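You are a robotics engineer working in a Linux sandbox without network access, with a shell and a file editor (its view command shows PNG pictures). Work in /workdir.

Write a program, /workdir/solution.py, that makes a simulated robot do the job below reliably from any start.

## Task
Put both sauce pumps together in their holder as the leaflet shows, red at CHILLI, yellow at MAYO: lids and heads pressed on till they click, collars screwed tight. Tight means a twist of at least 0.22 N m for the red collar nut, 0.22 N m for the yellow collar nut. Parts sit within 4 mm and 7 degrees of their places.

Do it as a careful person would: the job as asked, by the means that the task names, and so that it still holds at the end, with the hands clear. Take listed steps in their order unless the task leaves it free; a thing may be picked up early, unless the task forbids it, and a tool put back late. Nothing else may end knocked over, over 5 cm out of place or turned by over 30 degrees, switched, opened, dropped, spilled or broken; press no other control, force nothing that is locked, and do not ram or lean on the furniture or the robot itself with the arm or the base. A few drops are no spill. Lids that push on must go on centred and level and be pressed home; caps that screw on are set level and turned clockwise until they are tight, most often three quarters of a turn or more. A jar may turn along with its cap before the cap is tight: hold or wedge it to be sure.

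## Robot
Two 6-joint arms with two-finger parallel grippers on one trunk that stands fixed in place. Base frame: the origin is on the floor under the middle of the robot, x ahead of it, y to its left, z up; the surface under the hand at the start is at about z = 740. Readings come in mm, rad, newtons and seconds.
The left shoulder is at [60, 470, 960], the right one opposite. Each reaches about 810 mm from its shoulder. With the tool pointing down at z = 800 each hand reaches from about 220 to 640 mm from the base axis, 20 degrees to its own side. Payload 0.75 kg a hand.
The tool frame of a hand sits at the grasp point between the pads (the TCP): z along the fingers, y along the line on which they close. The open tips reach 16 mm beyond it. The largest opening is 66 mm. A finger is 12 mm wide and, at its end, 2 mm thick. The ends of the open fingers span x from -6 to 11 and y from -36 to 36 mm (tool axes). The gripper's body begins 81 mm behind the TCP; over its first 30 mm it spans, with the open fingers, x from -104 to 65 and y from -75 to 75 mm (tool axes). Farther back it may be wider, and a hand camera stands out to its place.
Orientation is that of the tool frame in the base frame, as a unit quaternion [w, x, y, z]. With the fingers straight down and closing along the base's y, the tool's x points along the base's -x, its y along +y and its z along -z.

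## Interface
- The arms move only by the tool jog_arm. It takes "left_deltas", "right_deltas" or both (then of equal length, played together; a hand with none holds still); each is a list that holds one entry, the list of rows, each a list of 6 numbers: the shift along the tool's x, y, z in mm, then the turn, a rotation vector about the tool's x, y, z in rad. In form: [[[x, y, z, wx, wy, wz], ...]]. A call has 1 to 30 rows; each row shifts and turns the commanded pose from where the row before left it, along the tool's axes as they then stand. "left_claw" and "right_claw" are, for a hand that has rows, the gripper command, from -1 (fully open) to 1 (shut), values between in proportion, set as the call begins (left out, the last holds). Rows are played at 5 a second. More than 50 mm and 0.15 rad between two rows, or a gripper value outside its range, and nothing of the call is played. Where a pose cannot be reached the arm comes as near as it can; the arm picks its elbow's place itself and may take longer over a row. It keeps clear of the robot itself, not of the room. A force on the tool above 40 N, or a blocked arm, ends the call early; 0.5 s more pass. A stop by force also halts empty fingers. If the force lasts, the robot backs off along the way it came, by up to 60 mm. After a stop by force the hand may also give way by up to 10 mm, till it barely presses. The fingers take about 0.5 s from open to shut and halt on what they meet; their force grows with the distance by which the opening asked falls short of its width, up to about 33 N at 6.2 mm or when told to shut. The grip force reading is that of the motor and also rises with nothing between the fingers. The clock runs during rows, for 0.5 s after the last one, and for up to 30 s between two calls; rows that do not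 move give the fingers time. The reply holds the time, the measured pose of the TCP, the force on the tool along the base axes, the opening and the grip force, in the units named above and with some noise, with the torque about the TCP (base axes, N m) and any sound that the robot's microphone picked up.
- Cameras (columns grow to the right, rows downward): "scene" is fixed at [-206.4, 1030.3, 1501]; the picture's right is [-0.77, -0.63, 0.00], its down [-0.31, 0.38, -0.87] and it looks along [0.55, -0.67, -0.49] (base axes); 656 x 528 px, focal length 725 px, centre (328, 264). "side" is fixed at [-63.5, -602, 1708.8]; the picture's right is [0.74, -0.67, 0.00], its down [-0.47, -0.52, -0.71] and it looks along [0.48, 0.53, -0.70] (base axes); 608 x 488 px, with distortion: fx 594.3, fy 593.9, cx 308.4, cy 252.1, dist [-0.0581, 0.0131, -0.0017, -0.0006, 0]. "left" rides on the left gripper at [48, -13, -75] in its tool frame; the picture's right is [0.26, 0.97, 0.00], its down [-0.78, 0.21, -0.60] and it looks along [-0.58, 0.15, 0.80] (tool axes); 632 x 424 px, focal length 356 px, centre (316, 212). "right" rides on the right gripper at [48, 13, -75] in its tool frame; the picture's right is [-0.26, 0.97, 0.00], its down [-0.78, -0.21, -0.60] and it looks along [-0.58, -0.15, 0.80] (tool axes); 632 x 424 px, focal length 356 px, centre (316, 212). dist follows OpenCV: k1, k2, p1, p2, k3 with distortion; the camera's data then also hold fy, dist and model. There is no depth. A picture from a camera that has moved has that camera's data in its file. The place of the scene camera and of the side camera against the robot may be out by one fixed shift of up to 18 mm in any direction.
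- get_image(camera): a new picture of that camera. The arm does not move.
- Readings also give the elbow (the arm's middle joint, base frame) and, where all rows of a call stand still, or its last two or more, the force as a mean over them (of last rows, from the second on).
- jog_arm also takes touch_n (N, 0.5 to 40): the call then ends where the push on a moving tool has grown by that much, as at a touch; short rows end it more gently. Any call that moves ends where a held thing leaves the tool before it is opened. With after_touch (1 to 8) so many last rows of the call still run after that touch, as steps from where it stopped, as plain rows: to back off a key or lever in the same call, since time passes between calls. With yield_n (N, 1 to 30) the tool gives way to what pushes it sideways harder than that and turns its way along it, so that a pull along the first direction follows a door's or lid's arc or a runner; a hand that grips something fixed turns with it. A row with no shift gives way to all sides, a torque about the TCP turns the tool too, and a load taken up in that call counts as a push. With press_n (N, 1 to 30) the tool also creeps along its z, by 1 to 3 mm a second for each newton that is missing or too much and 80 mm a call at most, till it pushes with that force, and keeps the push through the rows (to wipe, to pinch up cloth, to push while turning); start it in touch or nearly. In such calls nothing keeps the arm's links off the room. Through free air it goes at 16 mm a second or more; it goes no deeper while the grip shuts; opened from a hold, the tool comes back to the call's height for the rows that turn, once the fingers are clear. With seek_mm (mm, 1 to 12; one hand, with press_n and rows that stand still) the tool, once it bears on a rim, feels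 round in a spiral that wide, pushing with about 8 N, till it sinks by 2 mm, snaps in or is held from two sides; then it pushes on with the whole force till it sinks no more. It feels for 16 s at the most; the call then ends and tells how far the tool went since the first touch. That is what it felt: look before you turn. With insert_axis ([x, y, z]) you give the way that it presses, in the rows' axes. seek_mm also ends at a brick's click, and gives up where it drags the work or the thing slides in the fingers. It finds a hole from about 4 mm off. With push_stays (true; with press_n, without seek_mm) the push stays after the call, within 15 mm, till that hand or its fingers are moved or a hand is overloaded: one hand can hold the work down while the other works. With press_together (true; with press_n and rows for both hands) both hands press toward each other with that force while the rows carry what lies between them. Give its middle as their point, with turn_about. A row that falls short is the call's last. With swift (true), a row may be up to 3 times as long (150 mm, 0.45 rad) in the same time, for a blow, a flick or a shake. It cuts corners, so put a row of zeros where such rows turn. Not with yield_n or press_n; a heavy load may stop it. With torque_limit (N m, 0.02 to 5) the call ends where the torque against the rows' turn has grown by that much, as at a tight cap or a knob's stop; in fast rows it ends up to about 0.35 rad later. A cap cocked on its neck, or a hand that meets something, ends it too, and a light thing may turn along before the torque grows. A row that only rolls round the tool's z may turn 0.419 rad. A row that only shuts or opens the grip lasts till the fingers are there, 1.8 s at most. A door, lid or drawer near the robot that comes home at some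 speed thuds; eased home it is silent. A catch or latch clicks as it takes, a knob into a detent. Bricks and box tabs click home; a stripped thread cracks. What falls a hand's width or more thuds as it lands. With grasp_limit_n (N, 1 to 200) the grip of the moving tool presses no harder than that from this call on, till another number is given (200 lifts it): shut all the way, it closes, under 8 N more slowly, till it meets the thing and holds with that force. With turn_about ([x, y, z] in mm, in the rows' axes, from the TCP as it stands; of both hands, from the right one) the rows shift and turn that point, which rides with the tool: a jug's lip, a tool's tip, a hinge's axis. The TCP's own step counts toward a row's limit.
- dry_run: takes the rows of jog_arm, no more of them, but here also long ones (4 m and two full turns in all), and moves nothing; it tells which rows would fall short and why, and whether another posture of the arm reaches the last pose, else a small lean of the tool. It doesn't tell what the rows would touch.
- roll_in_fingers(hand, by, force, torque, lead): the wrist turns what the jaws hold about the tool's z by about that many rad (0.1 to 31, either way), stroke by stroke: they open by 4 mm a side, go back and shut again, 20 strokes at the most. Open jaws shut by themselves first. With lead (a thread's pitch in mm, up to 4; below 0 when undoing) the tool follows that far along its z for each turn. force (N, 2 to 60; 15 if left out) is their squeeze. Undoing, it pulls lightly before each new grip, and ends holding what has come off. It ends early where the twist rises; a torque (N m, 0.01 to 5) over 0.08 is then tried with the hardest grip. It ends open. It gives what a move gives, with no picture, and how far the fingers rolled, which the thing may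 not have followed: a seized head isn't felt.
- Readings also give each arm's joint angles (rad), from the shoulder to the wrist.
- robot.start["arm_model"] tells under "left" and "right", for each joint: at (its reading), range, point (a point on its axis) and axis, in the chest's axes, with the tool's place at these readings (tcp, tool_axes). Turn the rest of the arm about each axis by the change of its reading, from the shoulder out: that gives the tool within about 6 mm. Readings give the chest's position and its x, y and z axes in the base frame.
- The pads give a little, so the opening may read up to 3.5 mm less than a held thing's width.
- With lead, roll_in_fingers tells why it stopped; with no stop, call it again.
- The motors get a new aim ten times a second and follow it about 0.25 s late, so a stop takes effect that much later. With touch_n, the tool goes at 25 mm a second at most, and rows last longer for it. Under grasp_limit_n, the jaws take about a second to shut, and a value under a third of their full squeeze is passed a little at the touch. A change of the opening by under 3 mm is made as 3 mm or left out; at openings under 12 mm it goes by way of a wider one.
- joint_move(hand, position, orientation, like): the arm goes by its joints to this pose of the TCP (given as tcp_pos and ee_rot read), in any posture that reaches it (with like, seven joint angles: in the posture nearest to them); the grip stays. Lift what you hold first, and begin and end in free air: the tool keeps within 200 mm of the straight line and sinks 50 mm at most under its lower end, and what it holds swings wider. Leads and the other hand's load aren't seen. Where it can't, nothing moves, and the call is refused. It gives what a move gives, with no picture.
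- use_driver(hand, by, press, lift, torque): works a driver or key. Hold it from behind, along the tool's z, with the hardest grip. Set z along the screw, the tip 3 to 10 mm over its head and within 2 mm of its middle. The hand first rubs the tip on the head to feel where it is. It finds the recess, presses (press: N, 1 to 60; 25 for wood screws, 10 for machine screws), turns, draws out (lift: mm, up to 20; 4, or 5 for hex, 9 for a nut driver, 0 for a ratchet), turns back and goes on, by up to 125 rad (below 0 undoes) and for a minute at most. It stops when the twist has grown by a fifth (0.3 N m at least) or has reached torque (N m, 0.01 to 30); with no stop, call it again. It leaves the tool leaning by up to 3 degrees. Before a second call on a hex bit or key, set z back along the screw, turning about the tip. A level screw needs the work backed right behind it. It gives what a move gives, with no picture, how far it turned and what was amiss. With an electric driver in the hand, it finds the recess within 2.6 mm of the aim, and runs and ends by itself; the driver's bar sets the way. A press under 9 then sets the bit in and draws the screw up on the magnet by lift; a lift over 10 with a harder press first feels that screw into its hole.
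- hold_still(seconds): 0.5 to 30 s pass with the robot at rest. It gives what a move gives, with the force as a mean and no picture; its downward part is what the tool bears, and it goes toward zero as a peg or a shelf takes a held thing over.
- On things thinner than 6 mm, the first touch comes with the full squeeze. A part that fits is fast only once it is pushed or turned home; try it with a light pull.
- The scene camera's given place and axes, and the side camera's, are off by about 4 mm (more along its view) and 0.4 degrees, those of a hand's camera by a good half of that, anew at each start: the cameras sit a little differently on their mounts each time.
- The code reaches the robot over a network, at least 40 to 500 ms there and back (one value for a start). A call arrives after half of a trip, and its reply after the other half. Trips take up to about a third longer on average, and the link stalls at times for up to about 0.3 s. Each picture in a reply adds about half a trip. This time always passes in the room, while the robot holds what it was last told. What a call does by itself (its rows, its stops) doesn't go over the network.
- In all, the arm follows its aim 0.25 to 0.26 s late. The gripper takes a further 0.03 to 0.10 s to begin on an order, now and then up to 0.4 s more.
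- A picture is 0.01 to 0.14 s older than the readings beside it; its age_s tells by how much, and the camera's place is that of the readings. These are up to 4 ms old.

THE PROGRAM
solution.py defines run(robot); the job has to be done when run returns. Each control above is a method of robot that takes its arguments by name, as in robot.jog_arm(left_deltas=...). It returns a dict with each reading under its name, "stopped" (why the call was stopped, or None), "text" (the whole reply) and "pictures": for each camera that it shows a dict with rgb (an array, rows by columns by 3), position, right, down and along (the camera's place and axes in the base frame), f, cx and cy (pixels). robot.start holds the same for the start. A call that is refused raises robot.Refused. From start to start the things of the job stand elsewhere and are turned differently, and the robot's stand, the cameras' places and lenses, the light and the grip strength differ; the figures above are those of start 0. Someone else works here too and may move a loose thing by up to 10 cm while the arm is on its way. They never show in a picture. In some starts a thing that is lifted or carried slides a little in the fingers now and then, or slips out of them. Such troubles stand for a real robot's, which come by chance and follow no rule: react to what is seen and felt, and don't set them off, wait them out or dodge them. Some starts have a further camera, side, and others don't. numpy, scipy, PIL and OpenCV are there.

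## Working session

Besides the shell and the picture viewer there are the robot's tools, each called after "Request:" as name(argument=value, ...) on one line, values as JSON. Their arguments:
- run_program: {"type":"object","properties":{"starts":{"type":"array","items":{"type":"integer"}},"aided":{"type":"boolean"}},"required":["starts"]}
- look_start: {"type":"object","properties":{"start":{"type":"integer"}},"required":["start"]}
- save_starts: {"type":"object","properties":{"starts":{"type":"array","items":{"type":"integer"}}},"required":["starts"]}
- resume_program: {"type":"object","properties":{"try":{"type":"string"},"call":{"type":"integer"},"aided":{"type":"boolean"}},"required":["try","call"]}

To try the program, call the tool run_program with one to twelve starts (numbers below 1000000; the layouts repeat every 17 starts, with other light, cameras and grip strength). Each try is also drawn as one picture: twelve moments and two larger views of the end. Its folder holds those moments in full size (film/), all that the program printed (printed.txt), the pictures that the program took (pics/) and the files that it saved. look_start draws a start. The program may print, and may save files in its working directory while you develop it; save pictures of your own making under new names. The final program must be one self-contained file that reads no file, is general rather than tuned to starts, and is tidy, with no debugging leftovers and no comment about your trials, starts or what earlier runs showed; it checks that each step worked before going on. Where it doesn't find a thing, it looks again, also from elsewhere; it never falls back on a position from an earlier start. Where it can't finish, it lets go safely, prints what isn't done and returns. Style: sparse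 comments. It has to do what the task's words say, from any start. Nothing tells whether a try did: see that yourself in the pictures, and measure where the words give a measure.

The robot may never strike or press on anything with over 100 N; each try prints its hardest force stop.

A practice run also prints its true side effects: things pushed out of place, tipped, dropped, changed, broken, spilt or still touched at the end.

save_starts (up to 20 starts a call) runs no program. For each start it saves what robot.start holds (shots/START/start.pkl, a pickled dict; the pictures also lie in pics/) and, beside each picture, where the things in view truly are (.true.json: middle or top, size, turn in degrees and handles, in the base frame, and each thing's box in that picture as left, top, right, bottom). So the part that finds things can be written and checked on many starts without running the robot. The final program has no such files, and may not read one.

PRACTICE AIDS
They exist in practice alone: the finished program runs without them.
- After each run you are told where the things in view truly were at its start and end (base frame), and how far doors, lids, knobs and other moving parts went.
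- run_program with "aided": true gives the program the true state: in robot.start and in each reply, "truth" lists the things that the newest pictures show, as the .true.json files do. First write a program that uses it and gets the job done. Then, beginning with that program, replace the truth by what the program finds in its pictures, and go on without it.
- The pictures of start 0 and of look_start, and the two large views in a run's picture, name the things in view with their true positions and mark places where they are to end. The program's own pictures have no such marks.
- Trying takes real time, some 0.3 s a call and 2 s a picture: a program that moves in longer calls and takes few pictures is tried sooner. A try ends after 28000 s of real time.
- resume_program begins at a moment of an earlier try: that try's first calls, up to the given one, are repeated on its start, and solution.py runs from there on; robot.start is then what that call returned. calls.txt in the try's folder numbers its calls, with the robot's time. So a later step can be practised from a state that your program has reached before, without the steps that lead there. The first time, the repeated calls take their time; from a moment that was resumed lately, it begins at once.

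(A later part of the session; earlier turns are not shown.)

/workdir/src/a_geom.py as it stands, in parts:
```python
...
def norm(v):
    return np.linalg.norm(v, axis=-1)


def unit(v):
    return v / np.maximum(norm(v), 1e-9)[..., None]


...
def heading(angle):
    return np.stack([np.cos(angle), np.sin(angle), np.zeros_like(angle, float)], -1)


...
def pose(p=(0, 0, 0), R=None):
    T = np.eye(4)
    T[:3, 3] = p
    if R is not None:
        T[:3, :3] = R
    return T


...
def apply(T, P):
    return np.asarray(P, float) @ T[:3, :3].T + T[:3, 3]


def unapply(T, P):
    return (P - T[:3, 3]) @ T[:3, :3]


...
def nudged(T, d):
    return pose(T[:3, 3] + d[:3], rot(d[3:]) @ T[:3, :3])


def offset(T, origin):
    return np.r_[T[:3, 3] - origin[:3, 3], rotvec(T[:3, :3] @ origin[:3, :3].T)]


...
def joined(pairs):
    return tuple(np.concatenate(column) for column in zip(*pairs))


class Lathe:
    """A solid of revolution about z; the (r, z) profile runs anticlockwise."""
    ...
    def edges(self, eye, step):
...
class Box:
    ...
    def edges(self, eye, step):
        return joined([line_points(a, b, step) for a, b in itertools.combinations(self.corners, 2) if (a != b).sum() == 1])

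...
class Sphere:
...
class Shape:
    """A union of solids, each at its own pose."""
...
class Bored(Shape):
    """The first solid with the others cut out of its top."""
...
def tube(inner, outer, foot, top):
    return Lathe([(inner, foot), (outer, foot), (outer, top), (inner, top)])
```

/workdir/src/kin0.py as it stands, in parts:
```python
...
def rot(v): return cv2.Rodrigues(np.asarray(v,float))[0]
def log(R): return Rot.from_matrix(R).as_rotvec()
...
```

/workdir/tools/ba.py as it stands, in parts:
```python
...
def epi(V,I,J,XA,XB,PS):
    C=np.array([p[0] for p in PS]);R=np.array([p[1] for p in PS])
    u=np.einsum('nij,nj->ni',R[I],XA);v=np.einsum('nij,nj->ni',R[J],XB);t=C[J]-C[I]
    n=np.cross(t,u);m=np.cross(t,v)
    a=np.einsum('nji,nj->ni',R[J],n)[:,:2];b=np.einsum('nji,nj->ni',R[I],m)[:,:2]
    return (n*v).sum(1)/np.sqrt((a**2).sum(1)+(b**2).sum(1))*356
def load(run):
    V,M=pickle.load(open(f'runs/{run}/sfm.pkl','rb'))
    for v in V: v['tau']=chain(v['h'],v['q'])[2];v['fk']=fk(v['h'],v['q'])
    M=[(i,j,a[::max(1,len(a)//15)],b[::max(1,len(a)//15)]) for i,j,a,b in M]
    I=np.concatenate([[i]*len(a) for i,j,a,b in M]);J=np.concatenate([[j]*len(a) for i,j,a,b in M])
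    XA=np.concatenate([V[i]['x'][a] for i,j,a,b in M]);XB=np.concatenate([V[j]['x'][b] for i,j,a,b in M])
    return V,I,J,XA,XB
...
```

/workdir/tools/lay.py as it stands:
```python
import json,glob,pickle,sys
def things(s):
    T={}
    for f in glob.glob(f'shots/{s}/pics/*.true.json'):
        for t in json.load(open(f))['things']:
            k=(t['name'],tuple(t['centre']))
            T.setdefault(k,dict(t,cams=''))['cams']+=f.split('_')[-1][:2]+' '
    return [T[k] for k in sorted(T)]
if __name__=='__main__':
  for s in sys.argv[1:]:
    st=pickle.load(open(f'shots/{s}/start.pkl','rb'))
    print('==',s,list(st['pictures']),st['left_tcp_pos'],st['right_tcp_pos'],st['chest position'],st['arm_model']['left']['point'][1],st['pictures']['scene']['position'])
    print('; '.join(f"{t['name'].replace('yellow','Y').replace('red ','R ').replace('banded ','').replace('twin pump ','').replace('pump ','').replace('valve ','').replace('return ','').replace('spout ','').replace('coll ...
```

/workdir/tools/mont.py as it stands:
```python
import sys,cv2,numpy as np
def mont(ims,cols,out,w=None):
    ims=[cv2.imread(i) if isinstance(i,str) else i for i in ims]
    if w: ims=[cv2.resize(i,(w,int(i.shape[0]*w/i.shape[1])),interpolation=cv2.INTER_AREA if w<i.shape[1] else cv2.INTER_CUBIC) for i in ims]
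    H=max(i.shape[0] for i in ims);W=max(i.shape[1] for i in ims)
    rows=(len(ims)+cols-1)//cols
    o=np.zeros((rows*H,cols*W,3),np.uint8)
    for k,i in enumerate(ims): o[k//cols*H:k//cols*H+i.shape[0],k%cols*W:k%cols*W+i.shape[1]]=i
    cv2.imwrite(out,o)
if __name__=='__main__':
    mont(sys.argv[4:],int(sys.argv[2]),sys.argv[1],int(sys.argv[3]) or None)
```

View /workdir/view/a.png

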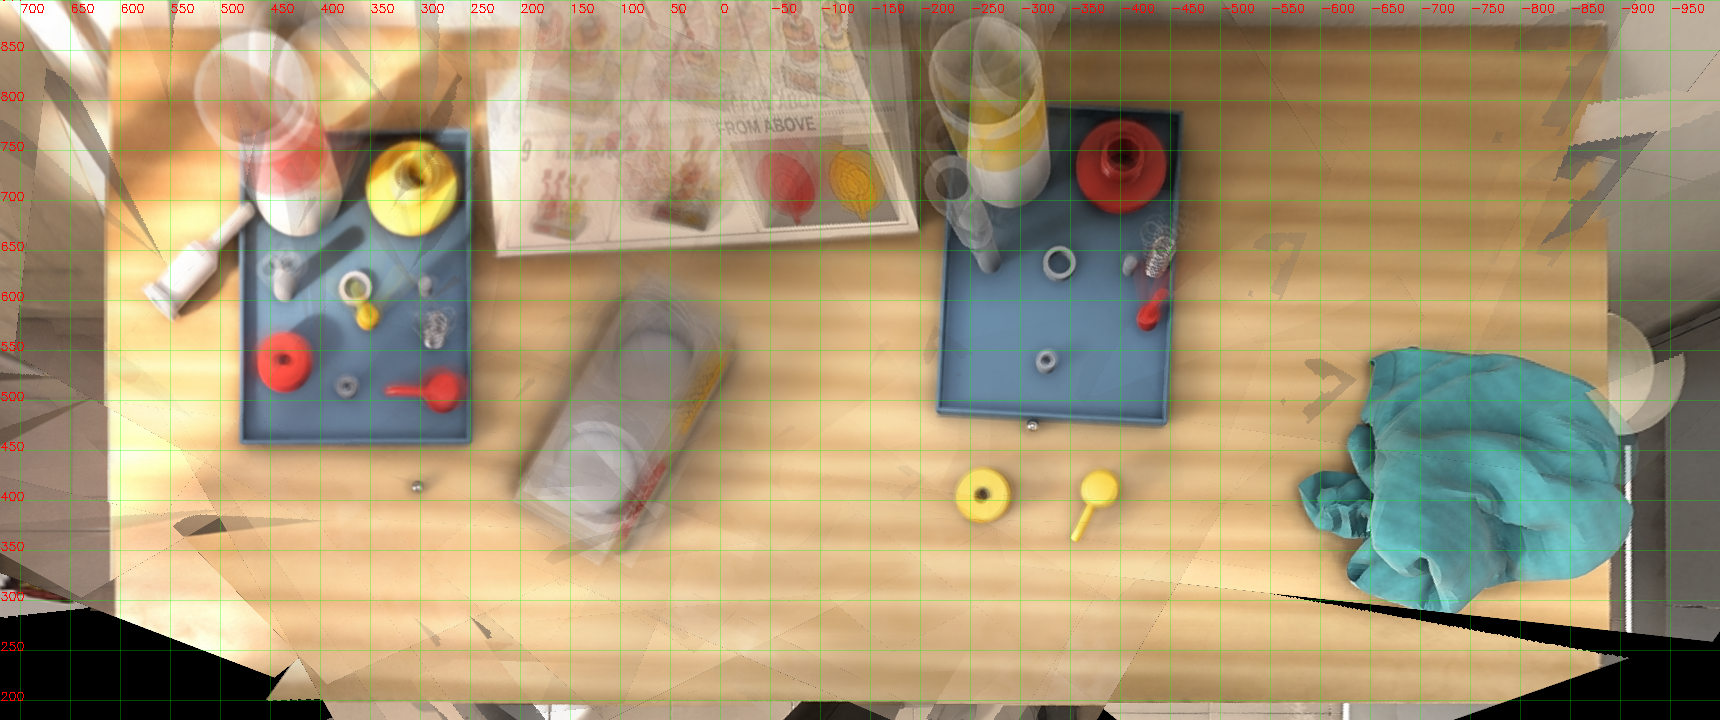

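```bash
cd /workdir; cat > src/b_parts.py <<'E'


# ---------------------------------------------------------------- the things of the job

TRAY_FLOOR, TRAY_RIM = 8.0, 16.0
WELL_X, WELL_FLOOR, HOLDER_TOP = 58.0, 10.0, 55.0
WELL = Lathe([(0, WELL_FLOOR), (43.5, WELL_FLOOR), (43.5, HOLDER_TOP), (0, HOLDER_TOP)], [(43.5, HOLDER_TOP)])
SHAPES = {
    "holder": Bored(Box((-118, -60, 0), (118, 60, HOLDER_TOP)), (WELL, pose(-WELL_X * X)), (WELL, pose(WELL_X * X))),
    "tray": Shape(
        Box((-155, -115, 0), (155, 115, TRAY_FLOOR)),
        Box((-156, -116, 0), (-153, 116, TRAY_RIM)), Box((153, -116, 0), (156, 116, TRAY_RIM)),
        Box((-156, -116, 0), (156, -113, TRAY_RIM)), Box((-156, 113, 0), (156, 116, TRAY_RIM)),
        (tube(6.5, 11, 8, 48), pose(70 * Y)), tube(11.5, 16, 8, 13),
        (tube(0, 6.5, 8, 20), pose(-70 * Y)), (tube(4.5, 9, 8, 18), pose((-100, 8, 0)))),
    "leaflet": Shape((Box((0, -210, 0), (3, 210, 297)), pose(R=rot(25 * DEG * Y)))),
    "jar": Shape(Lathe([(0, 0), (42, 0), (42, 110), (38.5, 110), (38.5, 4), (0, 4)],
                       [(42, 0), (42, 54), (42, 99), (42, 110), (38.5, 110)])),
    "lid": Shape(Lathe([(16, 0), (37.5, 0), (37.5, 8), (44, 8), (44, 12), (20, 12), (20, 28), (16, 28)])),
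    "barrel": Shape(Lathe([(0, 0), (6, 0), (6, 50), (15, 60), (15, 121), (19.5, 121), (19.5, 129), (12, 129), (12, 62), (0, 62)],
                          [(6, 0), (19.5, 121), (19.5, 129), (12, 129)])),
    "ball": Shape((Sphere(7), pose(7 * Z))),
    "spring": Shape(tube(0, 10.5, 0, 48)),
    "plunger": Shape(Lathe([(0, 0), (11, 0), (11, 12), (6, 12), (6, 76), (0, 76)])),
    "nut": Shape(Lathe([(21, 0), (26, 0), (26, 23), (7, 23), (7, 20), (21, 20)])),
    "head": Shape(Lathe([(6, 0), (16, 0), (16, 22), (18, 22), (18, 27), (0, 27), (0, 14), (6, 14)]),
                  (tube(0, 4.5, 16, 47), pose((0, 0, 17), rot(90 * DEG * X))),
                  (tube(0, 4.5, 0, 10), pose((0, -47, 17), rot(135 * DEG * X)))),
}
STANDING = np.array([30, 30, 0.3, 0.3 * DEG, 0.3 * DEG, 1])
LOOSE = np.array([30, 30, 10, 0.3, 0.3, 0.5])


class Thing:
    """T is its pose in the base frame, or in the tool frame while a hand holds it."""

    def __init__(self, kind, colour, T):
        self.kind, self.colour, self.T = kind, colour, T
        self.shape = SHAPES[kind]
        self.hand = None

    def __str__(self):
        return f"{self.colour} {self.kind}" if self.colour in ("red", "yellow") else self.kind

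    @property
    def place(self):
        return self.T if self.hand is None else self.hand.tool @ self.T

    @property
    def middle(self):
        return apply(self.place, self.shape.middle)

    @property
    def axis(self):
        return self.place[:3, 2]

    def at(self, height):
        return apply(self.place, height * Z)
E
cat > src/c_kin.py <<'E'


# ---------------------------------------------------------------- arm and hand model

UPPER_ARM, FOREARM, HAND = np.array([59.55, 0, 300]), 300.0, 199.8
JOINT_LOW = np.array([-170, -60, 27, -170, 12, -170]) * DEG
JOINT_HIGH = np.array([170, 100, 160, 170, 122, 170]) * DEG
OPEN = 66.0
# Sections of a finger: z, its x range, and its inner and outer y beyond half the opening.
FINGER = np.array([(16.5, 0, 8.5, 0, 1.5), (0, -8, 11, 1.4, 8.5), (-20, -17, 15, 3.1, 17), (-33, -23, 19, 4.2, 22),
                   (-41, -26, 27, 4.9, 24.5), (-50, -30, 29.5, 5.7, 26.5), (-59, -26, 25, 6.5, 27), (-75, -22, 19, 6.5, 27)])


def finger_sections(width, side):
    return np.array([[(x, side * (width / 2 + y), z) for x in (x0, x1) for y in (y0, y1)] for z, x0, x1, y0, y1 in FINGER])


class Kinematics:
    """One arm. errors: six joint offsets, two sags under the hand's weight, six for the camera's mount."""

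    SPREAD = np.r_[np.array([1, 0.5, 0.5, 3, 3, 3, 0.2, 0.2]) * DEG, [1.5] * 3, [0.2 * DEG] * 3]

    def __init__(self, shoulder):
        self.shoulder = np.asarray(shoulder, float)
        self.errors = np.zeros(14)

    def links(self, q):
        upper = rot(q[0] * Z) @ rot(q[1] * Y)
        fore = upper @ rot(q[2] * Y)
        elbow = self.shoulder + upper @ UPPER_ARM
        return elbow, elbow + FOREARM * fore[:, 2], fore @ rot(q[3] * Z) @ rot(q[4] * Y) @ rot(q[5] * Z)

    def forward(self, q):
        _, wrist, R = self.links(q)
        return pose(wrist + HAND * R[:, 2], R)

    def inverse(self, T):
        """Joint angles for one pose or a stack of poses; out of reach, the elbow comes out straight."""
        x, y, z = np.moveaxis(T[..., :3, 3] - HAND * T[..., :3, 2] - self.shoulder, -1, 0)
        upper, crook = norm(UPPER_ARM), np.arctan2(UPPER_ARM[0], UPPER_ARM[2])
        bend = np.arccos(np.clip((x * x + y * y + z * z - upper ** 2 - FOREARM ** 2) / (2 * upper * FOREARM), -1, 1))
        rise = np.arctan2(np.hypot(x, y), z) - np.arctan2(FOREARM * np.sin(bend), upper + FOREARM * np.cos(bend))
        yaw, pitch = np.arctan2(y, x), np.asarray(rise + bend)[..., None]
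        side = heading(yaw + np.pi / 2)
        along = heading(yaw) * np.sin(pitch) + Z * np.cos(pitch)
        M = np.stack([np.cross(side, along), side, along], -2) @ T[..., :3, :3]
        return np.stack([yaw, rise - crook, bend + crook, np.arctan2(M[..., 1, 2], M[..., 0, 2]),
                         np.arccos(np.clip(M[..., 2, 2], -1, 1)), np.arctan2(M[..., 2, 1], -M[..., 2, 0])], -1)

    def joint_errors(self, q, errors=None):
        errors = self.errors if errors is None else errors
        elbow, wrist, R = self.links(q)
        weight = np.cross(Z, R[:, 2])
        loads = weight @ unit(wrist - elbow), weight @ R @ rot(-q[5] * Z)[:, 1]
        return errors[:6] + np.r_[0, 0, 0, errors[6:8] * loads, 0]

    def true_tool(self, q, errors=None):
        return self.forward(q + self.joint_errors(q, errors))

    def true_camera(self, q, mount, errors=None):
        errors = self.errors if errors is None else errors
        return self.true_tool(q, errors) @ nudged(mount, errors[8:])

    def jacobian(self, q):
        T = self.forward(q)
        return np.array([offset(self.forward(q + 1e-4 * d), T) for d in np.eye(6)]).T / 1e-4
E
cat > src/d_view.py <<'E'


# ---------------------------------------------------------------- pictures and pose fitting

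def ramp(x, low, high):
    return np.clip((x - low) / (high - low), 0, 1)


def sample(image, uv, how=cv2.INTER_LINEAR):
    flat = uv.reshape(len(uv), -1, 2).astype(np.float32)
    return cv2.remap(image, flat, None, how).reshape(uv.shape[:-1] + image.shape[2:])


def camera_pose(picture):
    axes = np.array([picture["right"], picture["down"], picture["along"]]).T
    return pose(picture["position"], Rotation.from_matrix(axes).as_matrix())


class View:
    """A picture of a hand's camera."""

    def __init__(self, picture, arm, q, width):
        self.rgb, self.arm, self.q = np.asarray(picture["rgb"]), arm, q
        self.f, self.centre = picture["f"], np.array([picture["cx"], picture["cy"]]) - 0.5
        self.mount = inv(arm.forward(q)) @ camera_pose(picture)
        self.slack = np.zeros(6)
        self.maps = {}
        self.update()
        self.clear = np.zeros(self.rgb.shape[:2], np.uint8)
        self.clear[1:-1, 1:-1] = 1
        for side in (-1, 1):
            sections = self.project(apply(self.tool, finger_sections(width, side)))
            for pair in zip(sections, sections[1:]):
                cv2.fillConvexPoly(self.clear, cv2.convexHull(np.clip(np.concatenate(pair), -2e4, 2e4).astype(np.int32)), 0)
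        self.clear = cv2.erode(self.clear, np.ones((11, 11), np.uint8))

    def update(self):
        self.T = nudged(self.arm.true_camera(self.q, self.mount), self.slack)
        self.eye = self.T[:3, 3]
        self.tool = self.T @ inv(nudged(self.mount, self.arm.errors[8:]))

    def project(self, P):
        local = unapply(self.T, P)
        return self.f * local[..., :2] / np.maximum(local[..., 2:], 1) + self.centre

    def rays(self, uv):
        return unit(np.c_[(uv - self.centre) / self.f, np.ones(len(uv))]) @ self.T[:3, :3].T

    def shows(self, P):
        return sample(self.clear, self.project(P), cv2.INTER_NEAREST) > 0

    def frame_of(self, thing):
        return pose() if thing.hand is None else self.tool if thing.hand is self.arm else thing.hand.tool

    def unhidden(self, P, others):
        seen = self.shows(P)
        rays, far = unit(P - self.eye), norm(P - self.eye)
        for other in others:
            T = self.frame_of(other) @ other.T
            near = seen & (norm(np.cross(rays, apply(T, other.shape.middle) - self.eye)) < other.shape.reach)
            if near.any():
                seen[near] = other.shape.hit(unapply(T, self.eye), rays[near] @ T[:3, :3]) > far[near] - 2.5
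        return seen

    def outline(self, thing, others=(), spacing=4):
        """The visible edge points of a thing, their pixels and their normals in the picture."""
        T = self.frame_of(thing) @ thing.T
        eye = unapply(T, self.eye)
        P, D = thing.shape.edges(eye, max(spacing * norm(eye - thing.shape.middle) / self.f, thing.shape.reach / 25))
        P, D = apply(T, P), D @ T[:3, :3].T
        seen = self.unhidden(P, [t for t in others if t is not thing]) if len(P) else []
        uv = self.project(P[seen])
        along = unit(self.project(P[seen] + D[seen] * 0.1) - uv)
        return P[seen], uv, along[:, ::-1] * [-1, 1]

    def tint(self, colour):
        """How much each pixel has this colour, from 0 to 1."""
        if "red" not in self.maps:
            r, g, b = cv2.split(np.log(cv2.GaussianBlur(self.rgb.astype(np.float32), (0, 0), 0.7) + 6))
            warm, sandy = r - g - self.arm.cast[0], g - b - self.arm.cast[1]
            tints = {"red": ramp(warm - 1.2 * np.maximum(sandy, 0), 0.2, 0.45),
                     "yellow": ramp(sandy - 1.5 * np.abs(warm), 0.25, 0.55),
                     "blue": ramp(-warm - sandy, 0.2, 0.4) * ramp(-sandy, 0.05, 0.12),
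                     "grey": ramp(warm + sandy, -0.38, -0.2) * ramp(warm + sandy, 0.42, 0.27)}
            self.maps.update({name: (255 * m).astype(np.uint8) for name, m in tints.items()})
        return self.maps[colour].astype(np.float32) / 255

    def tones(self, colour):
        r, g, b = cv2.split(np.sqrt(cv2.GaussianBlur(self.rgb.astype(np.float32), (0, 0), 0.7) / 255))
        return cv2.merge([(r + g + b) / 3, r - b, (r + b) / 2 - g, 0.1 * self.tint(colour)])

    def edge_offsets(self, tones, uv, normals, reach):
        """Signed distance along each normal to the likeliest edge, and that edge's strength."""
        steps = np.arange(-reach - 1, reach + 1.1, 0.5)
        at = uv[:, None] + steps[:, None] * normals[:, None]
        along = normals[:, None, ::-1] * [1.2, -1.2]
        a, b = sample(tones, at + along), sample(tones, at - along)
        mean = (a + b) / 2
        slope = norm(mean[:, 2:] - mean[:, :-2])
        before, here, after = slope[:, :-2], slope[:, 1:-1], slope[:, 2:]
        peak = (here >= before) & (here > after) & (here > norm(a - b)[:, 2:-2] / 1.6)
        peak &= sample(self.clear, at[:, 2:-2], cv2.INTER_NEAREST) > 0
        strength = peak * here ** 2 / (here ** 2 + 0.02 ** 2)
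        best = np.arange(len(uv)), (strength * np.sqrt(here) * np.exp(-(steps[2:-2] / reach) ** 2 * 2)).argmax(1)
        fine = (after - before)[best] / np.maximum(2 * (2 * here - after - before)[best], 1e-9)
        return steps[2:-2][best[1]] + 0.5 * np.clip(fine, -0.5, 0.5), strength[best]


def fit(spreads, views, others=(), reaches=(6, 4, 3, 2, 2), slack=(0.4, 0.08 * DEG), belief=None):
    """Moves things, each within its spread, so that their edges match the views.

    belief, a pair of arms and the information held on their errors, lets those errors be refined too.
    Returns for each thing the share of its edge points that were found, and their number.
    """
    things = list(spreads)
    arms, information = belief or ((), np.zeros((0, 0)))
    first = [t.T for t in things]
    known = np.concatenate([[]] + [a.errors for a in arms])
    spread = np.concatenate([spreads[t] for t in things] + [np.repeat(slack, 3)] * len(views))
    size = len(spread) + len(known)
    prior = np.diag(np.r_[1 / spread ** 2, 0 * known])
    prior[len(spread):, len(spread):] = information
    scene = things + [t for t in others if t not in spreads]
    for reach in reaches:
        H = prior.copy()
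        g = -prior @ np.concatenate([offset(t.T, T) for t, T in zip(things, first)] + [v.slack for v in views]
                                    + [np.concatenate([[]] + [a.errors for a in arms]) - known])
        found, total = np.zeros(len(things)), np.zeros(len(things))
        for j, view in enumerate(views):
            columns, chain, tones = 6 * (len(things) + j) + np.arange(6), np.eye(6), {}
            if arms:
                T = view.arm.true_camera(view.q, view.mount)
                moved = [offset(view.arm.true_camera(view.q, view.mount, view.arm.errors + 1e-4 * d), T) for d in np.eye(14)]
                columns = np.r_[columns, len(spread) + 14 * arms.index(view.arm) + np.arange(14)]
                chain = np.c_[chain, np.array(moved).T / 1e-4]
            for i, thing in enumerate(things):
                P, uv, normals = view.outline(thing, scene)
                if len(P) < 6:
                    continue
                if thing.colour not in tones:
                    tones[thing.colour] = view.tones(thing.colour)
                miss, strength = view.edge_offsets(tones[thing.colour], uv, normals, reach)
                local, frame = unapply(view.T, P), view.frame_of(thing)
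                push = np.c_[normals, -(normals * local[:, :2]).sum(1) / local[:, 2]] * view.f / local[:, 2:] @ view.T[:3, :3].T
                lever = np.cross(P - (frame @ thing.T)[:3, 3], push)
                J = np.c_[push @ frame[:3, :3], lever @ frame[:3, :3],
                          np.c_[push, np.cross(P - view.eye, push)] @ chain * -(thing.hand is not view.arm)]
                weight = strength / (1 + (miss / (0.4 * reach)) ** 2) ** 2 / (0.6 * reach) ** 2
                at = np.r_[6 * i + np.arange(6), columns]
                H[np.ix_(at, at)] += J.T * weight @ J
                g[at] += J.T * weight @ miss
                found[i] += (np.sqrt(strength) * (np.abs(miss) < 1.3)).sum()
                total[i] += len(P)
        step = np.linalg.solve(H, g)
        moves = step[:len(spread)].reshape(-1, 6)
        for thing, move in zip(things, moves):
            thing.T = nudged(thing.T, move)
        for arm, change in zip(arms, step[len(spread):].reshape(-1, 14)):
            arm.errors = arm.errors + change
        for view, move in zip(views, moves[len(things):]):
            view.slack = view.slack + move
            view.update()
    return {t: (f / max(n, 1), n) for t, f, n in zip(things, found, total)}


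def matched_features(views):
    sift, features, pairs = cv2.SIFT_create(1000, contrastThreshold=0.02), [], []
    for view in views:
        mask = cv2.erode(view.clear, np.ones((17, 17), np.uint8))
        points, codes = sift.detectAndCompute(cv2.cvtColor(view.rgb, cv2.COLOR_RGB2GRAY), mask)
        if len(points) > 12:
            xy = (np.array([p.pt for p in points]) - 0.25 - view.centre) / view.f
            features.append((view, np.c_[xy, np.ones(len(xy))], np.sqrt(codes / codes.sum(1, keepdims=True))))
    for (a, rays_a, codes_a), (b, rays_b, codes_b) in itertools.combinations(features, 2):
        likeness = codes_a @ codes_b.T
        partner = likeness.argmax(1)
        second, best = (1 - np.partition(likeness, -2, axis=1)[:, -2:]).T
        plane = unit(np.cross(b.eye - a.eye, rays_a @ a.T[:3, :3].T))
        good = np.flatnonzero((best < 0.56 * second) & (likeness.argmax(0)[partner] == np.arange(len(partner)))
                              & (np.abs((plane * unit(rays_b[partner] @ b.T[:3, :3].T)).sum(1)) < 0.25))
        if len(good) >= 12:
            inliers = cv2.findEssentialMat(rays_a[good, :2], rays_b[partner[good], :2], np.eye(3), cv2.RANSAC, 0.99, 1 / a.f)[1]
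            good = good[inliers.ravel() > 0] if inliers is not None else []
        if len(good) >= 12:
            good = good[::len(good) // 40 + 1]
            pairs.append(([views.index(a)] * len(good), [views.index(b)] * len(good), rays_a[good], rays_b[partner[good]]))
    return pairs


def calibrate(arms, views):
    """Finds the arms' errors from features that several views share; returns the information gained."""
    i, j, rays_i, rays_j = joined(matched_features(views))
    spread = np.tile(Kinematics.SPREAD, len(arms))

    def misses(x):
        errors = dict(zip(arms, (x * spread).reshape(-1, 14)))
        T = np.array([v.arm.true_camera(v.q, v.mount, errors[v.arm]) for v in views])
        Ri, Rj, base = T[i, :3, :3], T[j, :3, :3], T[j, :3, 3] - T[i, :3, 3]
        u, v = np.einsum("nij,nj->ni", Ri, rays_i), np.einsum("nij,nj->ni", Rj, rays_j)
        line_j, line_i = np.einsum("nji,nj->ni", Rj, np.cross(base, u)), np.einsum("nji,nj->ni", Ri, np.cross(base, v))
        return (line_j * rays_j).sum(1) / norm(np.c_[line_i[:, :2], line_j[:, :2]]) * views[0].f

    x = np.zeros(len(spread))
    for scale in (30, 15, 8, 8, 4, 4, 2, 2, 1, 1, 0.6, 0.6, 0.6):
        miss = misses(x)
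        J = np.array([misses(x + 1e-3 * d) - miss for d in np.eye(len(x))]).T / 1e-3
        weight = 1 / (1 + (miss / scale) ** 2) / (2 * scale) ** 2
        H = J.T * weight @ J + np.eye(len(x))
        x -= np.linalg.solve(H, J.T * weight @ miss + x)
    for arm, errors in zip(arms, (x * spread).reshape(-1, 14)):
        arm.errors = errors
    for view in views:
        view.update()
    return H / np.outer(spread, spread)
E
cat > tools/dev.py <<'E'
import sys,glob,pickle,time
sys.path.insert(0,'tools')
for _f in sorted(glob.glob('src/[a-z]_*.py')): exec(compile(open(_f).read(),_f,'exec'))
from mont import mont
from lay import things as _things
np.set_printoptions(suppress=True,linewidth=170,precision=2)
def truth_things(ts):
    out=[]
    for t in ts:
        k=t['name'].split()[-1];c=t['name'].split()[0];c=c if c in('red','yellow') else 'grey'
        if t['tilt']>10 and k!='ball': continue
        R=rot(t['yaw']*DEG*Z);p=np.array(t['centre'])-R@SHAPES[k].middle
        p[2]=t['foot_top_z'][0] if k!='ball' else p[2]
        out.append(Thing(k,c,pose(p,R)))
    return out
def draw(v,things,s=1,mask=True):
    o=cv2.resize(v.rgb[...,::-1],None,fx=s,fy=s,interpolation=cv2.INTER_CUBIC)
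    if mask: cv2.drawContours(o,[c*s for c in cv2.findContours(v.clear,cv2.RETR_LIST,cv2.CHAIN_APPROX_SIMPLE)[0]],-1,(255,0,255))
    for t in things:
        for u in v.outline(t,things)[1]: cv2.circle(o,tuple(np.rint(((u+.5)*s-.5)*16).astype(int)),10 if s<3 else 16,(0,255,0),-1,cv2.LINE_AA,4)
    return o
def crop(v,t,things,n=400):
    u=v.project(apply(v.frame_of(t)@t.T,t.shape.corners));c=(u.min(0)+u.max(0))/2;s=n/((u.max(0)-u.min(0)).max()*1.05+10)
    M=np.array([[-s,0,n/2+s*c[0]],[0,-s,n/2+s*c[1]]]);o=cv2.warpAffine(v.rgb[...,::-1].copy(),M,(n,n),flags=cv2.INTER_CUBIC)
    for x in v.outline(t,things,5)[1]: cv2.circle(o,tuple(np.rint((M[:,:2]@x+M[:,2])*16).astype(int)),14,(0,255,0),-1,cv2.LINE_AA,4)
    return o
def mkarms():
    A={'left':Kinematics((60,470,960)),'right':Kinematics((60,-470,960))}
    for n,a in A.items(): a.cast=np.zeros(2);a.name=n
    return A
def canon(side,j):
    s=-1 if side=='left' else 1
    return np.array([s*j[0],j[1],j[3],s*j[4],j[5],s*j[6]])
E
cat > /tmp/a.py <<'E'
import sys; sys.path.insert(0,'tools')
from dev import *
for s,trays in ((2,[(616,365,0),(640,-339,-3)]),(0,[(616,415,0),(616,-275,0)]),(9,[(600,334,3),(616,-375,0)])):
    L=pickle.load(open(f'runs/005_start{s}/log.pkl','rb'));A=mkarms()
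    V=[View(l['im'],A[l['h']],canon(l['h'],l['r'][l['h']+'_joint angles']),66) for l in L[::3]]
    t=time.time();arms=list(A.values());I=calibrate(arms,V);print(time.time()-t)
    sc=np.r_[[DEG]*8,1,1,1,[DEG]*3]
    for a in arms: print(a.errors/sc)
    T=truth_things(_things(s));sp={t:np.array([.5,.5,.3,.005,.005,.01]) for t in T}
    for x,y,a in trays: sp[Thing('tray','blue',pose((x,y,740),rot(a*DEG*Z)))]=STANDING
    t=time.time();r=fit(sp,V,reaches=(12,12,8,6,4,3,2,2),belief=(arms,I));print(time.time()-t)
    for a in arms: print(a.errors/sc)
    print([(str(t),round(x[0],2)) for t,x in r.items()]);print(np.std([v.slack for v in V],0)/sc[8:])
    pickle.dump(([a.errors for a in arms],[(t.kind,t.colour,t.T) for t in sp]),open(f'runs/cal{s}.pkl','wb'))
    if s==2: mont([draw(V[i],list(sp),2) for i in (3,8,13,19)],2,'view/a.png',950)
E
python3 /tmp/a.py | sed 's/np.float64//g'
```

```text
5.871085166931152
[ 0.31  0.24  0.1  -0.59  1.02 -2.01  0.02 -0.   -1.41  0.22 -0.51  0.16 -0.02 -0.01]
[-0.44  0.1   0.19  1.31  0.41 -1.29 -0.01  0.01  0.09  0.93 -1.41 -0.14  0.01 -0.02]Traceback (most recent call last):
  File "/tmp/a.py", line 9, in <module>
    T=truth_things(_things(s));sp={t:np.array([.5,.5,.3,.005,.005,.01]) for t in T}
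                   ^^^^^^^
NameError: name '_things' is not defined. Did you mean: 'Thing'?
```

View /workdir/view/a.png

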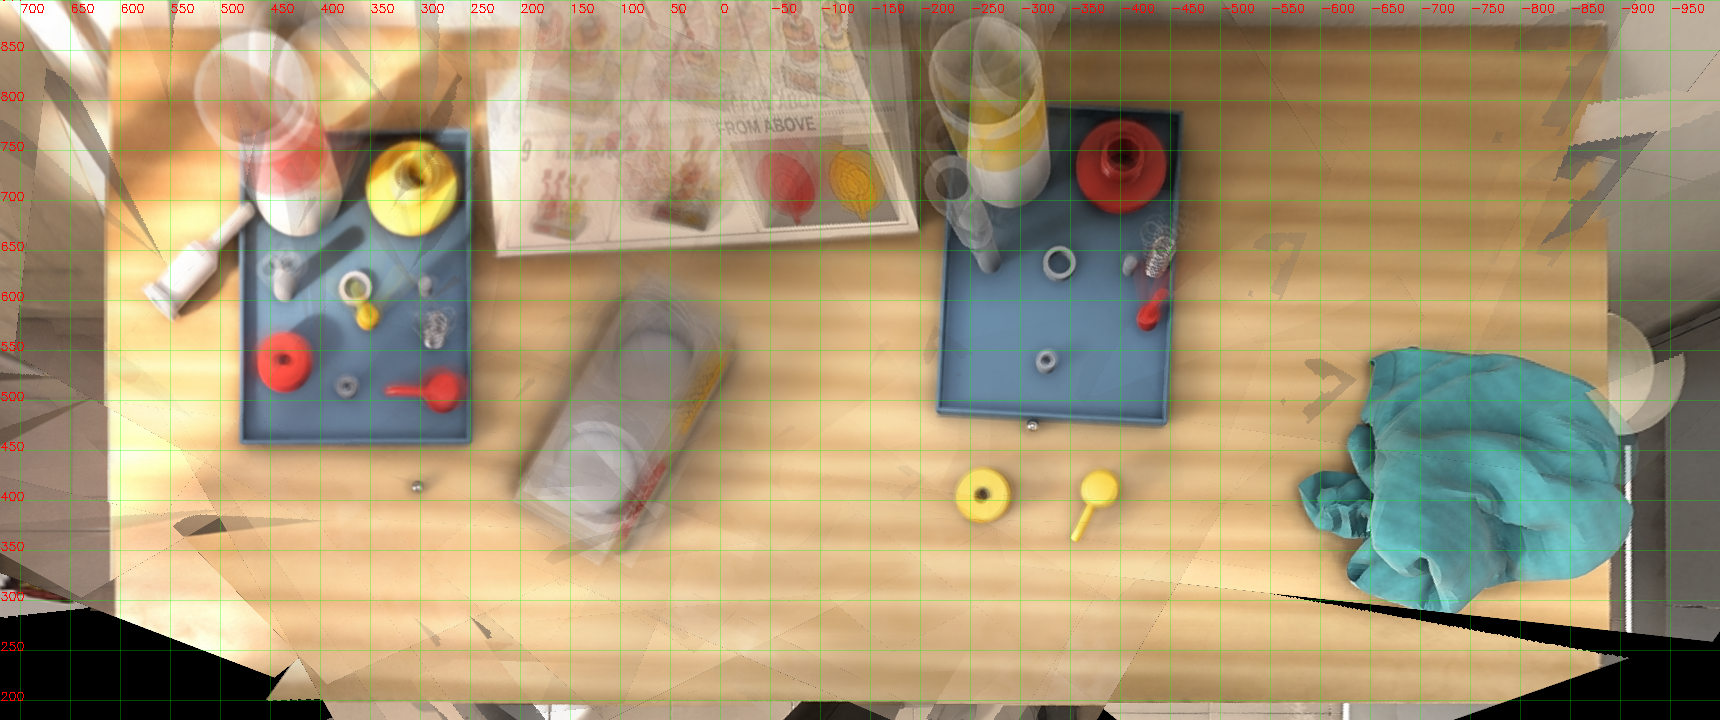

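```bash
cd /workdir; sed -i 's/as _things/as lay_things/' tools/dev.py; sed -i 's/(_things(/(lay_things(/' /tmp/a.py; rm view/a.png; cp /tmp/a.py tools/cal.py; python3 /tmp/a.py | sed 's/np.float64//g'
```

```text
6.138571739196777
[ 0.31  0.24  0.1  -0.59  1.02 -2.01  0.02 -0.   -1.41  0.22 -0.51  0.16 -0.02 -0.01]
[-0.44  0.1   0.19  1.31  0.41 -1.29 -0.01  0.01  0.09  0.93 -1.41 -0.14  0.01 -0.02]
14.458216428756714
[ 0.36  0.18 -0.12 -0.53  1.06 -1.94 -0.19 -0.04 -2.3   0.4  -1.91  0.17  0.12 -0.01]
[-0.55  0.    0.06  1.27  0.39 -1.41 -0.18  0.09 -0.3   0.97 -2.43 -0.15  0.08 -0.02]
[('barrel', (0.82)), ('red jar', (0.65)), ('red nut', (0.76)), ('red lid', (0.79)), ('red plunger', (0.76)), ('red head', (0.76)), ('spring', (0.74)), ('spring', (0.75)), ('holder', (0.78)), ('ball', (0.35)), ('ball', (0.32)), ('yellow jar', (0.75)), ('yellow nut', (0.89)), ('yellow lid', (0.72)), ('yellow plunger', (0.72)), ('tray', (0.68)), ('tray', (0.75))]
[0.16 0.17 0.24 0.05 0.03 0.04]
5.497557878494263
[-0.1  -0.21  0.06 -0.65  0.4  -0.61 -0.01  0.16  0.24  1.88 -0.47  0.06  0.1  -0.03]
[-0.03 -0.2   0.16 -1.33  1.77 -1.63  0.02  0.09  1.68 -0.8  -0.01 -0.07 -0.1   0.01]
13.84963345527649
[ 0.22 -0.07 -0.09 -0.64  0.56 -0.57  0.    0.06  0.22  2.46 -1.6   0.12  0.11 -0.04]
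[ 0.04 -0.19  0.02 -1.38  1.46 -1.71 -0.06  0.53 -0.38 -0.06  1.08 -0.    0.2  -0.02]
[('barrel', (0.83)), ('red jar', (0.72)), ('red nut', (0.94)), ('red lid', (0.6)), ('red plunger', (0.73)), ('red head', (0.75)), ('spring', (0.57)), ('spring', (0.79)), ('holder', (0.8)), ('ball', (0.66)), ('ball', (0.5)), ('yellow jar', (0.7)), ('yellow nut', (0.69)), ('yellow lid', (0.77)), ('yellow plunger', (0.8)), ('tray', (0.72)), ('tray', (0.62))]
[0.18 0.15 0.16 0.04 0.04 0.03]
6.251400709152222
[ 1.03 -0.11 -0.46 -1.32 -0.56 -2.37  0.01  0.01  1.35 -1.14  1.43 -0.06 -0.14  0.  ]
[-1.58  0.07 -1.03  4.9  -0.89  0.29 -0.04  0.15  3.11  1.39 -2.48  0.04 -0.12 -0.01]
12.72554898262024
[ 0.75 -0.07 -0.31 -1.4  -0.54 -2.41  0.25  0.07  2.27 -1.34  2.21 -0.05 -0.25  0.  ]
[-1.49  0.2  -0.91  4.98 -0.57  0.34  0.17 -0.21  5.26 -0.12 -2.87 -0.05 -0.44  0.02]
[('barrel', (0.5)), ('red jar', (0.54)), ('red nut', (0.47)), ('red lid', (0.37)), ('red plunger', (0.13)), ('red head', (0.5)), ('spring', (0.51)), ('spring', (0.31)), ('holder', (0.4)), ('ball', (0.26)), ('ball', (0.18)), ('yellow jar', (0.36)), ('yellow nut', (0.29)), ('yellow lid', (0.58)), ('yellow plunger', (0.6)), ('tray', (0.5)), ('tray', (0.46))]
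[0.24 0.22 0.19 0.05 0.06 0.08]
```

View /workdir/view/a.png

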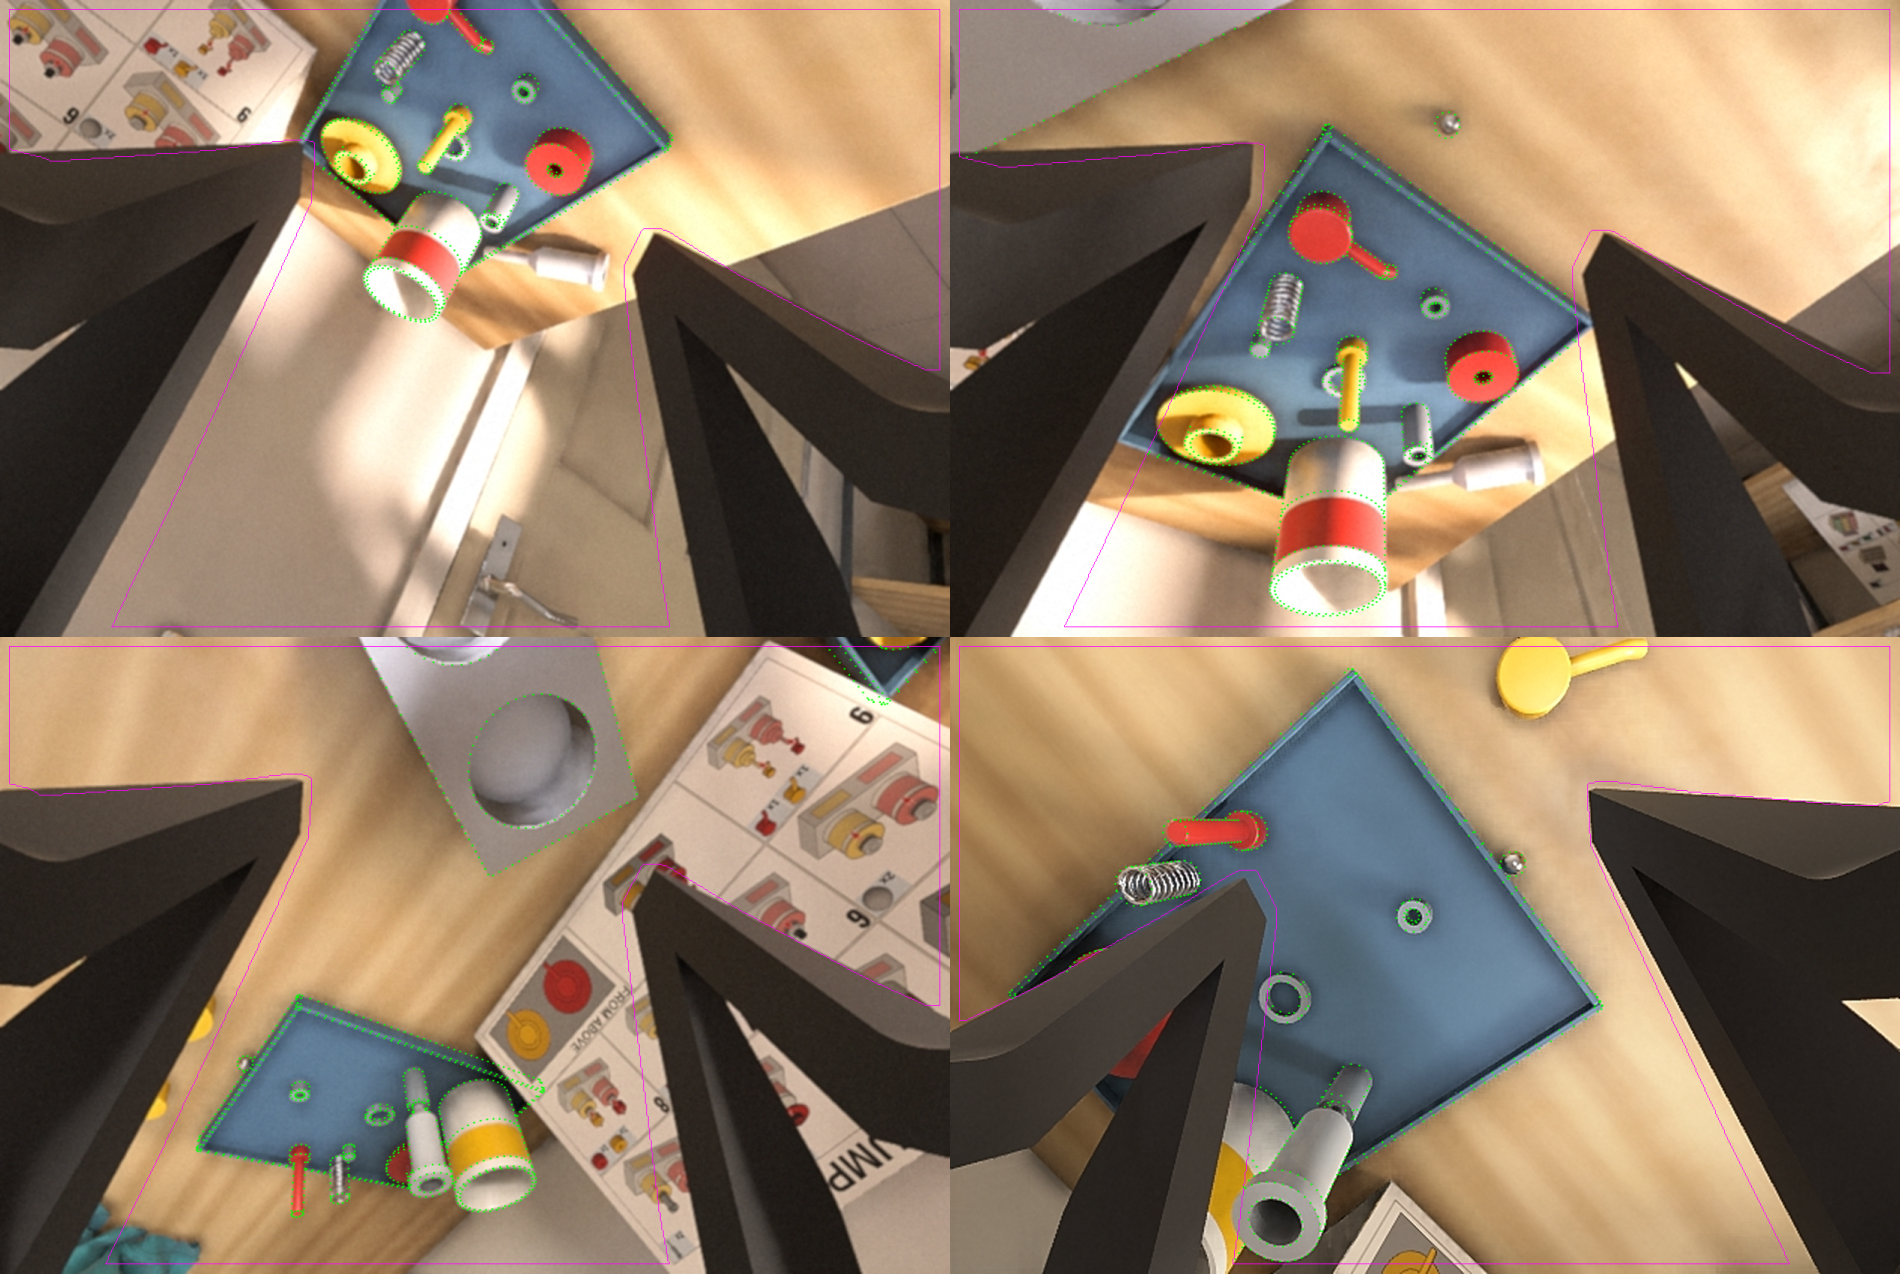

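```bash
cd /workdir; cat > /tmp/a.py <<'E'
import sys; sys.path.insert(0,'tools')
from dev import *
A=mkarms()
for d in ('006_start0','006_start9'):
    L=pickle.load(open(f'runs/{d}/log.pkl','rb'))
    for h in A:
      for k in (0,1):
        E=[];Tq=[]
        for l in L:
            if l['k']!=k: continue
            q=canon(h,l['r'][h+'_joint angles']);J=A[h].jacobian(q)
            E.append(q-l['q0'][h]-l['a']*DEG*np.array([1,1,-1,1,1,1]));Tq.append(J.T@np.r_[np.array(l['r'][h+'_force'])/1000,l['r'][h+'_torque']])
        E=np.array(E);Tq=np.array(Tq);f=np.array([np.polyfit(E[:,j],Tq[:,j],1) for j in range(6)])
        print(d,h,k,'K',f[:,0].round(0),'e0',-f[:,1]/f[:,0]/DEG,'res',(Tq-E*f[:,0]-f[:,1]).std(0))
L=pickle.load(open(f'runs/006_start0/log.pkl','rb'))
for l in L[56:86]:
    h='left';q=canon(h,l['r'][h+'_joint angles']);qc=l['q0'][h]+l['a']*DEG*np.array([1,1,-1,1,1,1]);J=A[h].jacobian(q)
    print(round(l['a'],1),(q-qc)/DEG,J.T@np.r_[np.array(l['r'][h+'_force'])/1000,l['r'][h+'_torque']],l['r'][h+'_tcp_pos']-A[h].forward(qc)[:3,3])
E
python3 /tmp/a.py
```

```text
006_start0 left 0 K [ 19.  -4. 156.  17.   9.   6.] e0 [0.2  2.78 0.55 0.08 0.02 0.11] res [0.23 0.31 0.54 0.11 0.7  0.03]
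006_start0 left 1 K [ 18.  -3.  98.   8. -57.   6.] e0 [-0.11  4.31  0.58 -0.12  0.23  0.15] res [0.34 0.34 0.59 0.1  0.6  0.03]
006_start0 right 0 K [ 21.  -5.  97.  21. -72.   9.] e0 [-0.04  1.91  0.51  0.07  0.08 -0.09] res [0.17 0.2  0.39 0.12 0.4  0.03]
006_start0 right 1 K [ 31.   4. 123.   8.  28.  -0.] e0 [-0.08 -1.02  0.76  0.02  0.04  4.28] res [0.28 0.46 0.62 0.08 0.65 0.04]
006_start9 left 0 K [ 30.  -8. 106.  15. -21.   8.] e0 [0.03 2.3  0.43 0.07 0.13 0.1 ] res [0.25 0.27 0.56 0.13 0.58 0.03]
006_start9 left 1 K [ 19.  -5. 111.  17. -44.   8.] e0 [-0.03  2.65  0.58 -0.06  0.23  0.09] res [0.29 0.38 0.59 0.1  0.65 0.03]
006_start9 right 0 K [ 15. -14. 122.  22. -59.   7.] e0 [-0.    1.23  0.47 -0.02  0.06 -0.07] res [0.16 0.19 0.44 0.1  0.49 0.03]
006_start9 right 1 K [ 17.  -4. 123.   8. -12.   2.] e0 [-0.08  3.8   0.64  0.01  0.11  0.14] res [0.34 0.42 0.66 0.09 0.68 0.04]
0.2 [-0.12  0.57  0.83 -0.18  0.35  0.06] [ 0.02  0.35  1.36 -0.01  0.89  0.01] [ -5.01   0.1  -11.97]
0.4 [-0.21  0.6   1.03 -0.38  0.27  0.09] [-0.03  0.37  1.51 -0.06  0.96 -0.03] [ -6.    -2.01 -13.23]
0.6 [-0.24  0.4   1.23 -0.29 -0.05  0.06] [-0.03  0.25  0.76 -0.07  0.52 -0.02] [ -5.88  -1.83 -11.8 ]
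0.8 [-0.21  0.26  1.38 -0.49 -0.31  0.15] [ 0.36 -0.46  0.54  0.07  0.58 -0.04] [ -5.84  -2.55 -11.27]
1.0 [-0.29  0.58  1.23 -0.12  0.07 -0.05] [ 0.13  0.04  1.18 -0.01  0.84 -0.02] [ -6.6   -2.38 -13.95]
1.2 [-0.32  0.55  1.26 -0.09 -0.13 -0.03] [ 0.2   0.68  1.68 -0.04  1.03 -0.06] [ -6.04  -2.02 -14.42]
1.1 [-0.22  0.65  1.16 -0.1  -0.03  0.19] [-0.82  0.65  1.2  -0.25  0.68 -0.03] [ -5.57  -1.15 -14.93]
1.0 [-0.12  0.75  1.06 -0.    0.18  0.29] [0.36 0.27 0.9  0.09 0.55 0.01] [ -5.1    0.12 -15.35]
0.9 [-0.02  0.85  0.84  0.1   0.05  0.05] [-0.32 -0.23  0.23 -0.02  0.29  0.07] [ -4.12   1.48 -15.26]
0.8 [0.08 0.95 0.74 0.08 0.27 0.15] [0.33 0.71 0.87 0.08 0.39 0.03] [ -3.84   2.65 -15.77]
0.7 [ 0.18  1.05  0.64 -0.11  0.14  0.25] [ 0.17 -0.15 -0.09  0.11  0.04  0.05] [ -3.26   2.81 -15.99]
0.6 [ 0.28  1.15  0.54 -0.01  0.24  0.29] [ 0.07 -0.07 -0.24  0.04 -0.15  0.04] [ -2.88   4.07 -16.5 ]
0.5 [0.27 1.25 0.44 0.09 0.34 0.27] [ 0.83  0.39 -0.46  0.22 -0.46  0.  ] [ -2.59   4.53 -17.02]
0.4 [0.37 1.35 0.46 0.08 0.27 0.14] [ 0.04  0.18 -1.04  0.06 -0.81  0.03] [ -2.     4.29 -17.73]
0.3 [0.29 1.45 0.36 0.18 0.37 0.07] [ 0.23  0.25 -0.66  0.07 -0.58  0.05] [ -2.1    3.84 -18.45]
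0.2 [ 0.28  1.55  0.26 -0.18  0.47  0.29] [ 0.33  0.2  -0.36  0.1  -0.31 -0.01] [ -2.51   3.2  -18.77]
0.1 [ 0.38  1.65  0.16 -0.08  0.57  0.39] [-0.09  0.05 -0.28 -0.04 -0.21 -0.02] [ -2.2    4.25 -19.28]
-0.0 [ 0.19  1.75  0.06  0.31  0.27 -0.03] [ 0.08 -0.89 -1.65  0.07 -0.89  0.04] [ -1.1   3.3 -19.2]
-0.1 [ 0.29  1.85  0.25 -0.11  0.19  0.24] [ 0.49  0.2  -1.12  0.15 -0.84 -0.  ] [ -1.49   3.25 -20.72]
-0.2 [ 0.39  1.89  0.15 -0.12  0.29  0.46] [-0.2  -0.19 -1.12 -0.02 -0.77  0.02] [ -1.18   4.49 -21.43]
-0.3 [ 0.38  1.99  0.05 -0.02  0.45  0.39] [-0.41  0.61 -0.42 -0.04 -0.55  0.06] [ -1.07   4.94 -22.05]
-0.4 [ 0.48  2.09 -0.05  0.08  0.55  0.37] [ 0.36 -0.21 -1.05  0.13 -0.72  0.02] [ -0.85   5.08 -22.37]
-0.5 [ 0.41  1.96  0.36  0.18 -0.15  0.07] [ 0.08 -0.44 -1.77  0.05 -1.13  0.01] [ -0.83   5.02 -23.39]
-0.6 [0.39 2.06 0.38 0.11 0.18 0.06] [ 0.17  0.56 -0.03  0.05 -0.22  0.  ] [ -1.31   4.86 -24.11]
-0.7 [ 0.38  2.16  0.28 -0.08  0.56  0.27] [ 0.01  0.71  0.12 -0.   -0.18 -0.  ] [ -2.18   4.69 -24.83]
-0.8 [0.36 2.26 0.06 0.02 0.49 0.2 ] [-0.09 -0.02 -1.04  0.06 -0.72  0.05] [ -1.25   4.73 -24.95]
-0.9 [ 0.29  2.19  0.08 -0.11  0.25  0.3 ] [-0.38  0.24 -1.3  -0.05 -0.99  0.02] [ -0.92   3.36 -23.56]
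-1.0 [ 0.28  2.29  0.03 -0.01  0.35  0.4 ] [ 0.49 -0.01 -0.88  0.16 -0.65  0.03] [ -0.78   2.99 -23.78]
-1.1 [ 0.2   2.27 -0.07  0.09  0.45  0.27] [ 0.1   0.16 -0.9   0.03 -0.72  0.01] [ -1.04   2.72 -24.  ]
-1.2 [ 0.3   2.26 -0.05 -0.21  0.49  0.37] [ 0.33  0.07 -1.33  0.14 -0.96  0.02] [ -0.7    2.64 -23.62]
```

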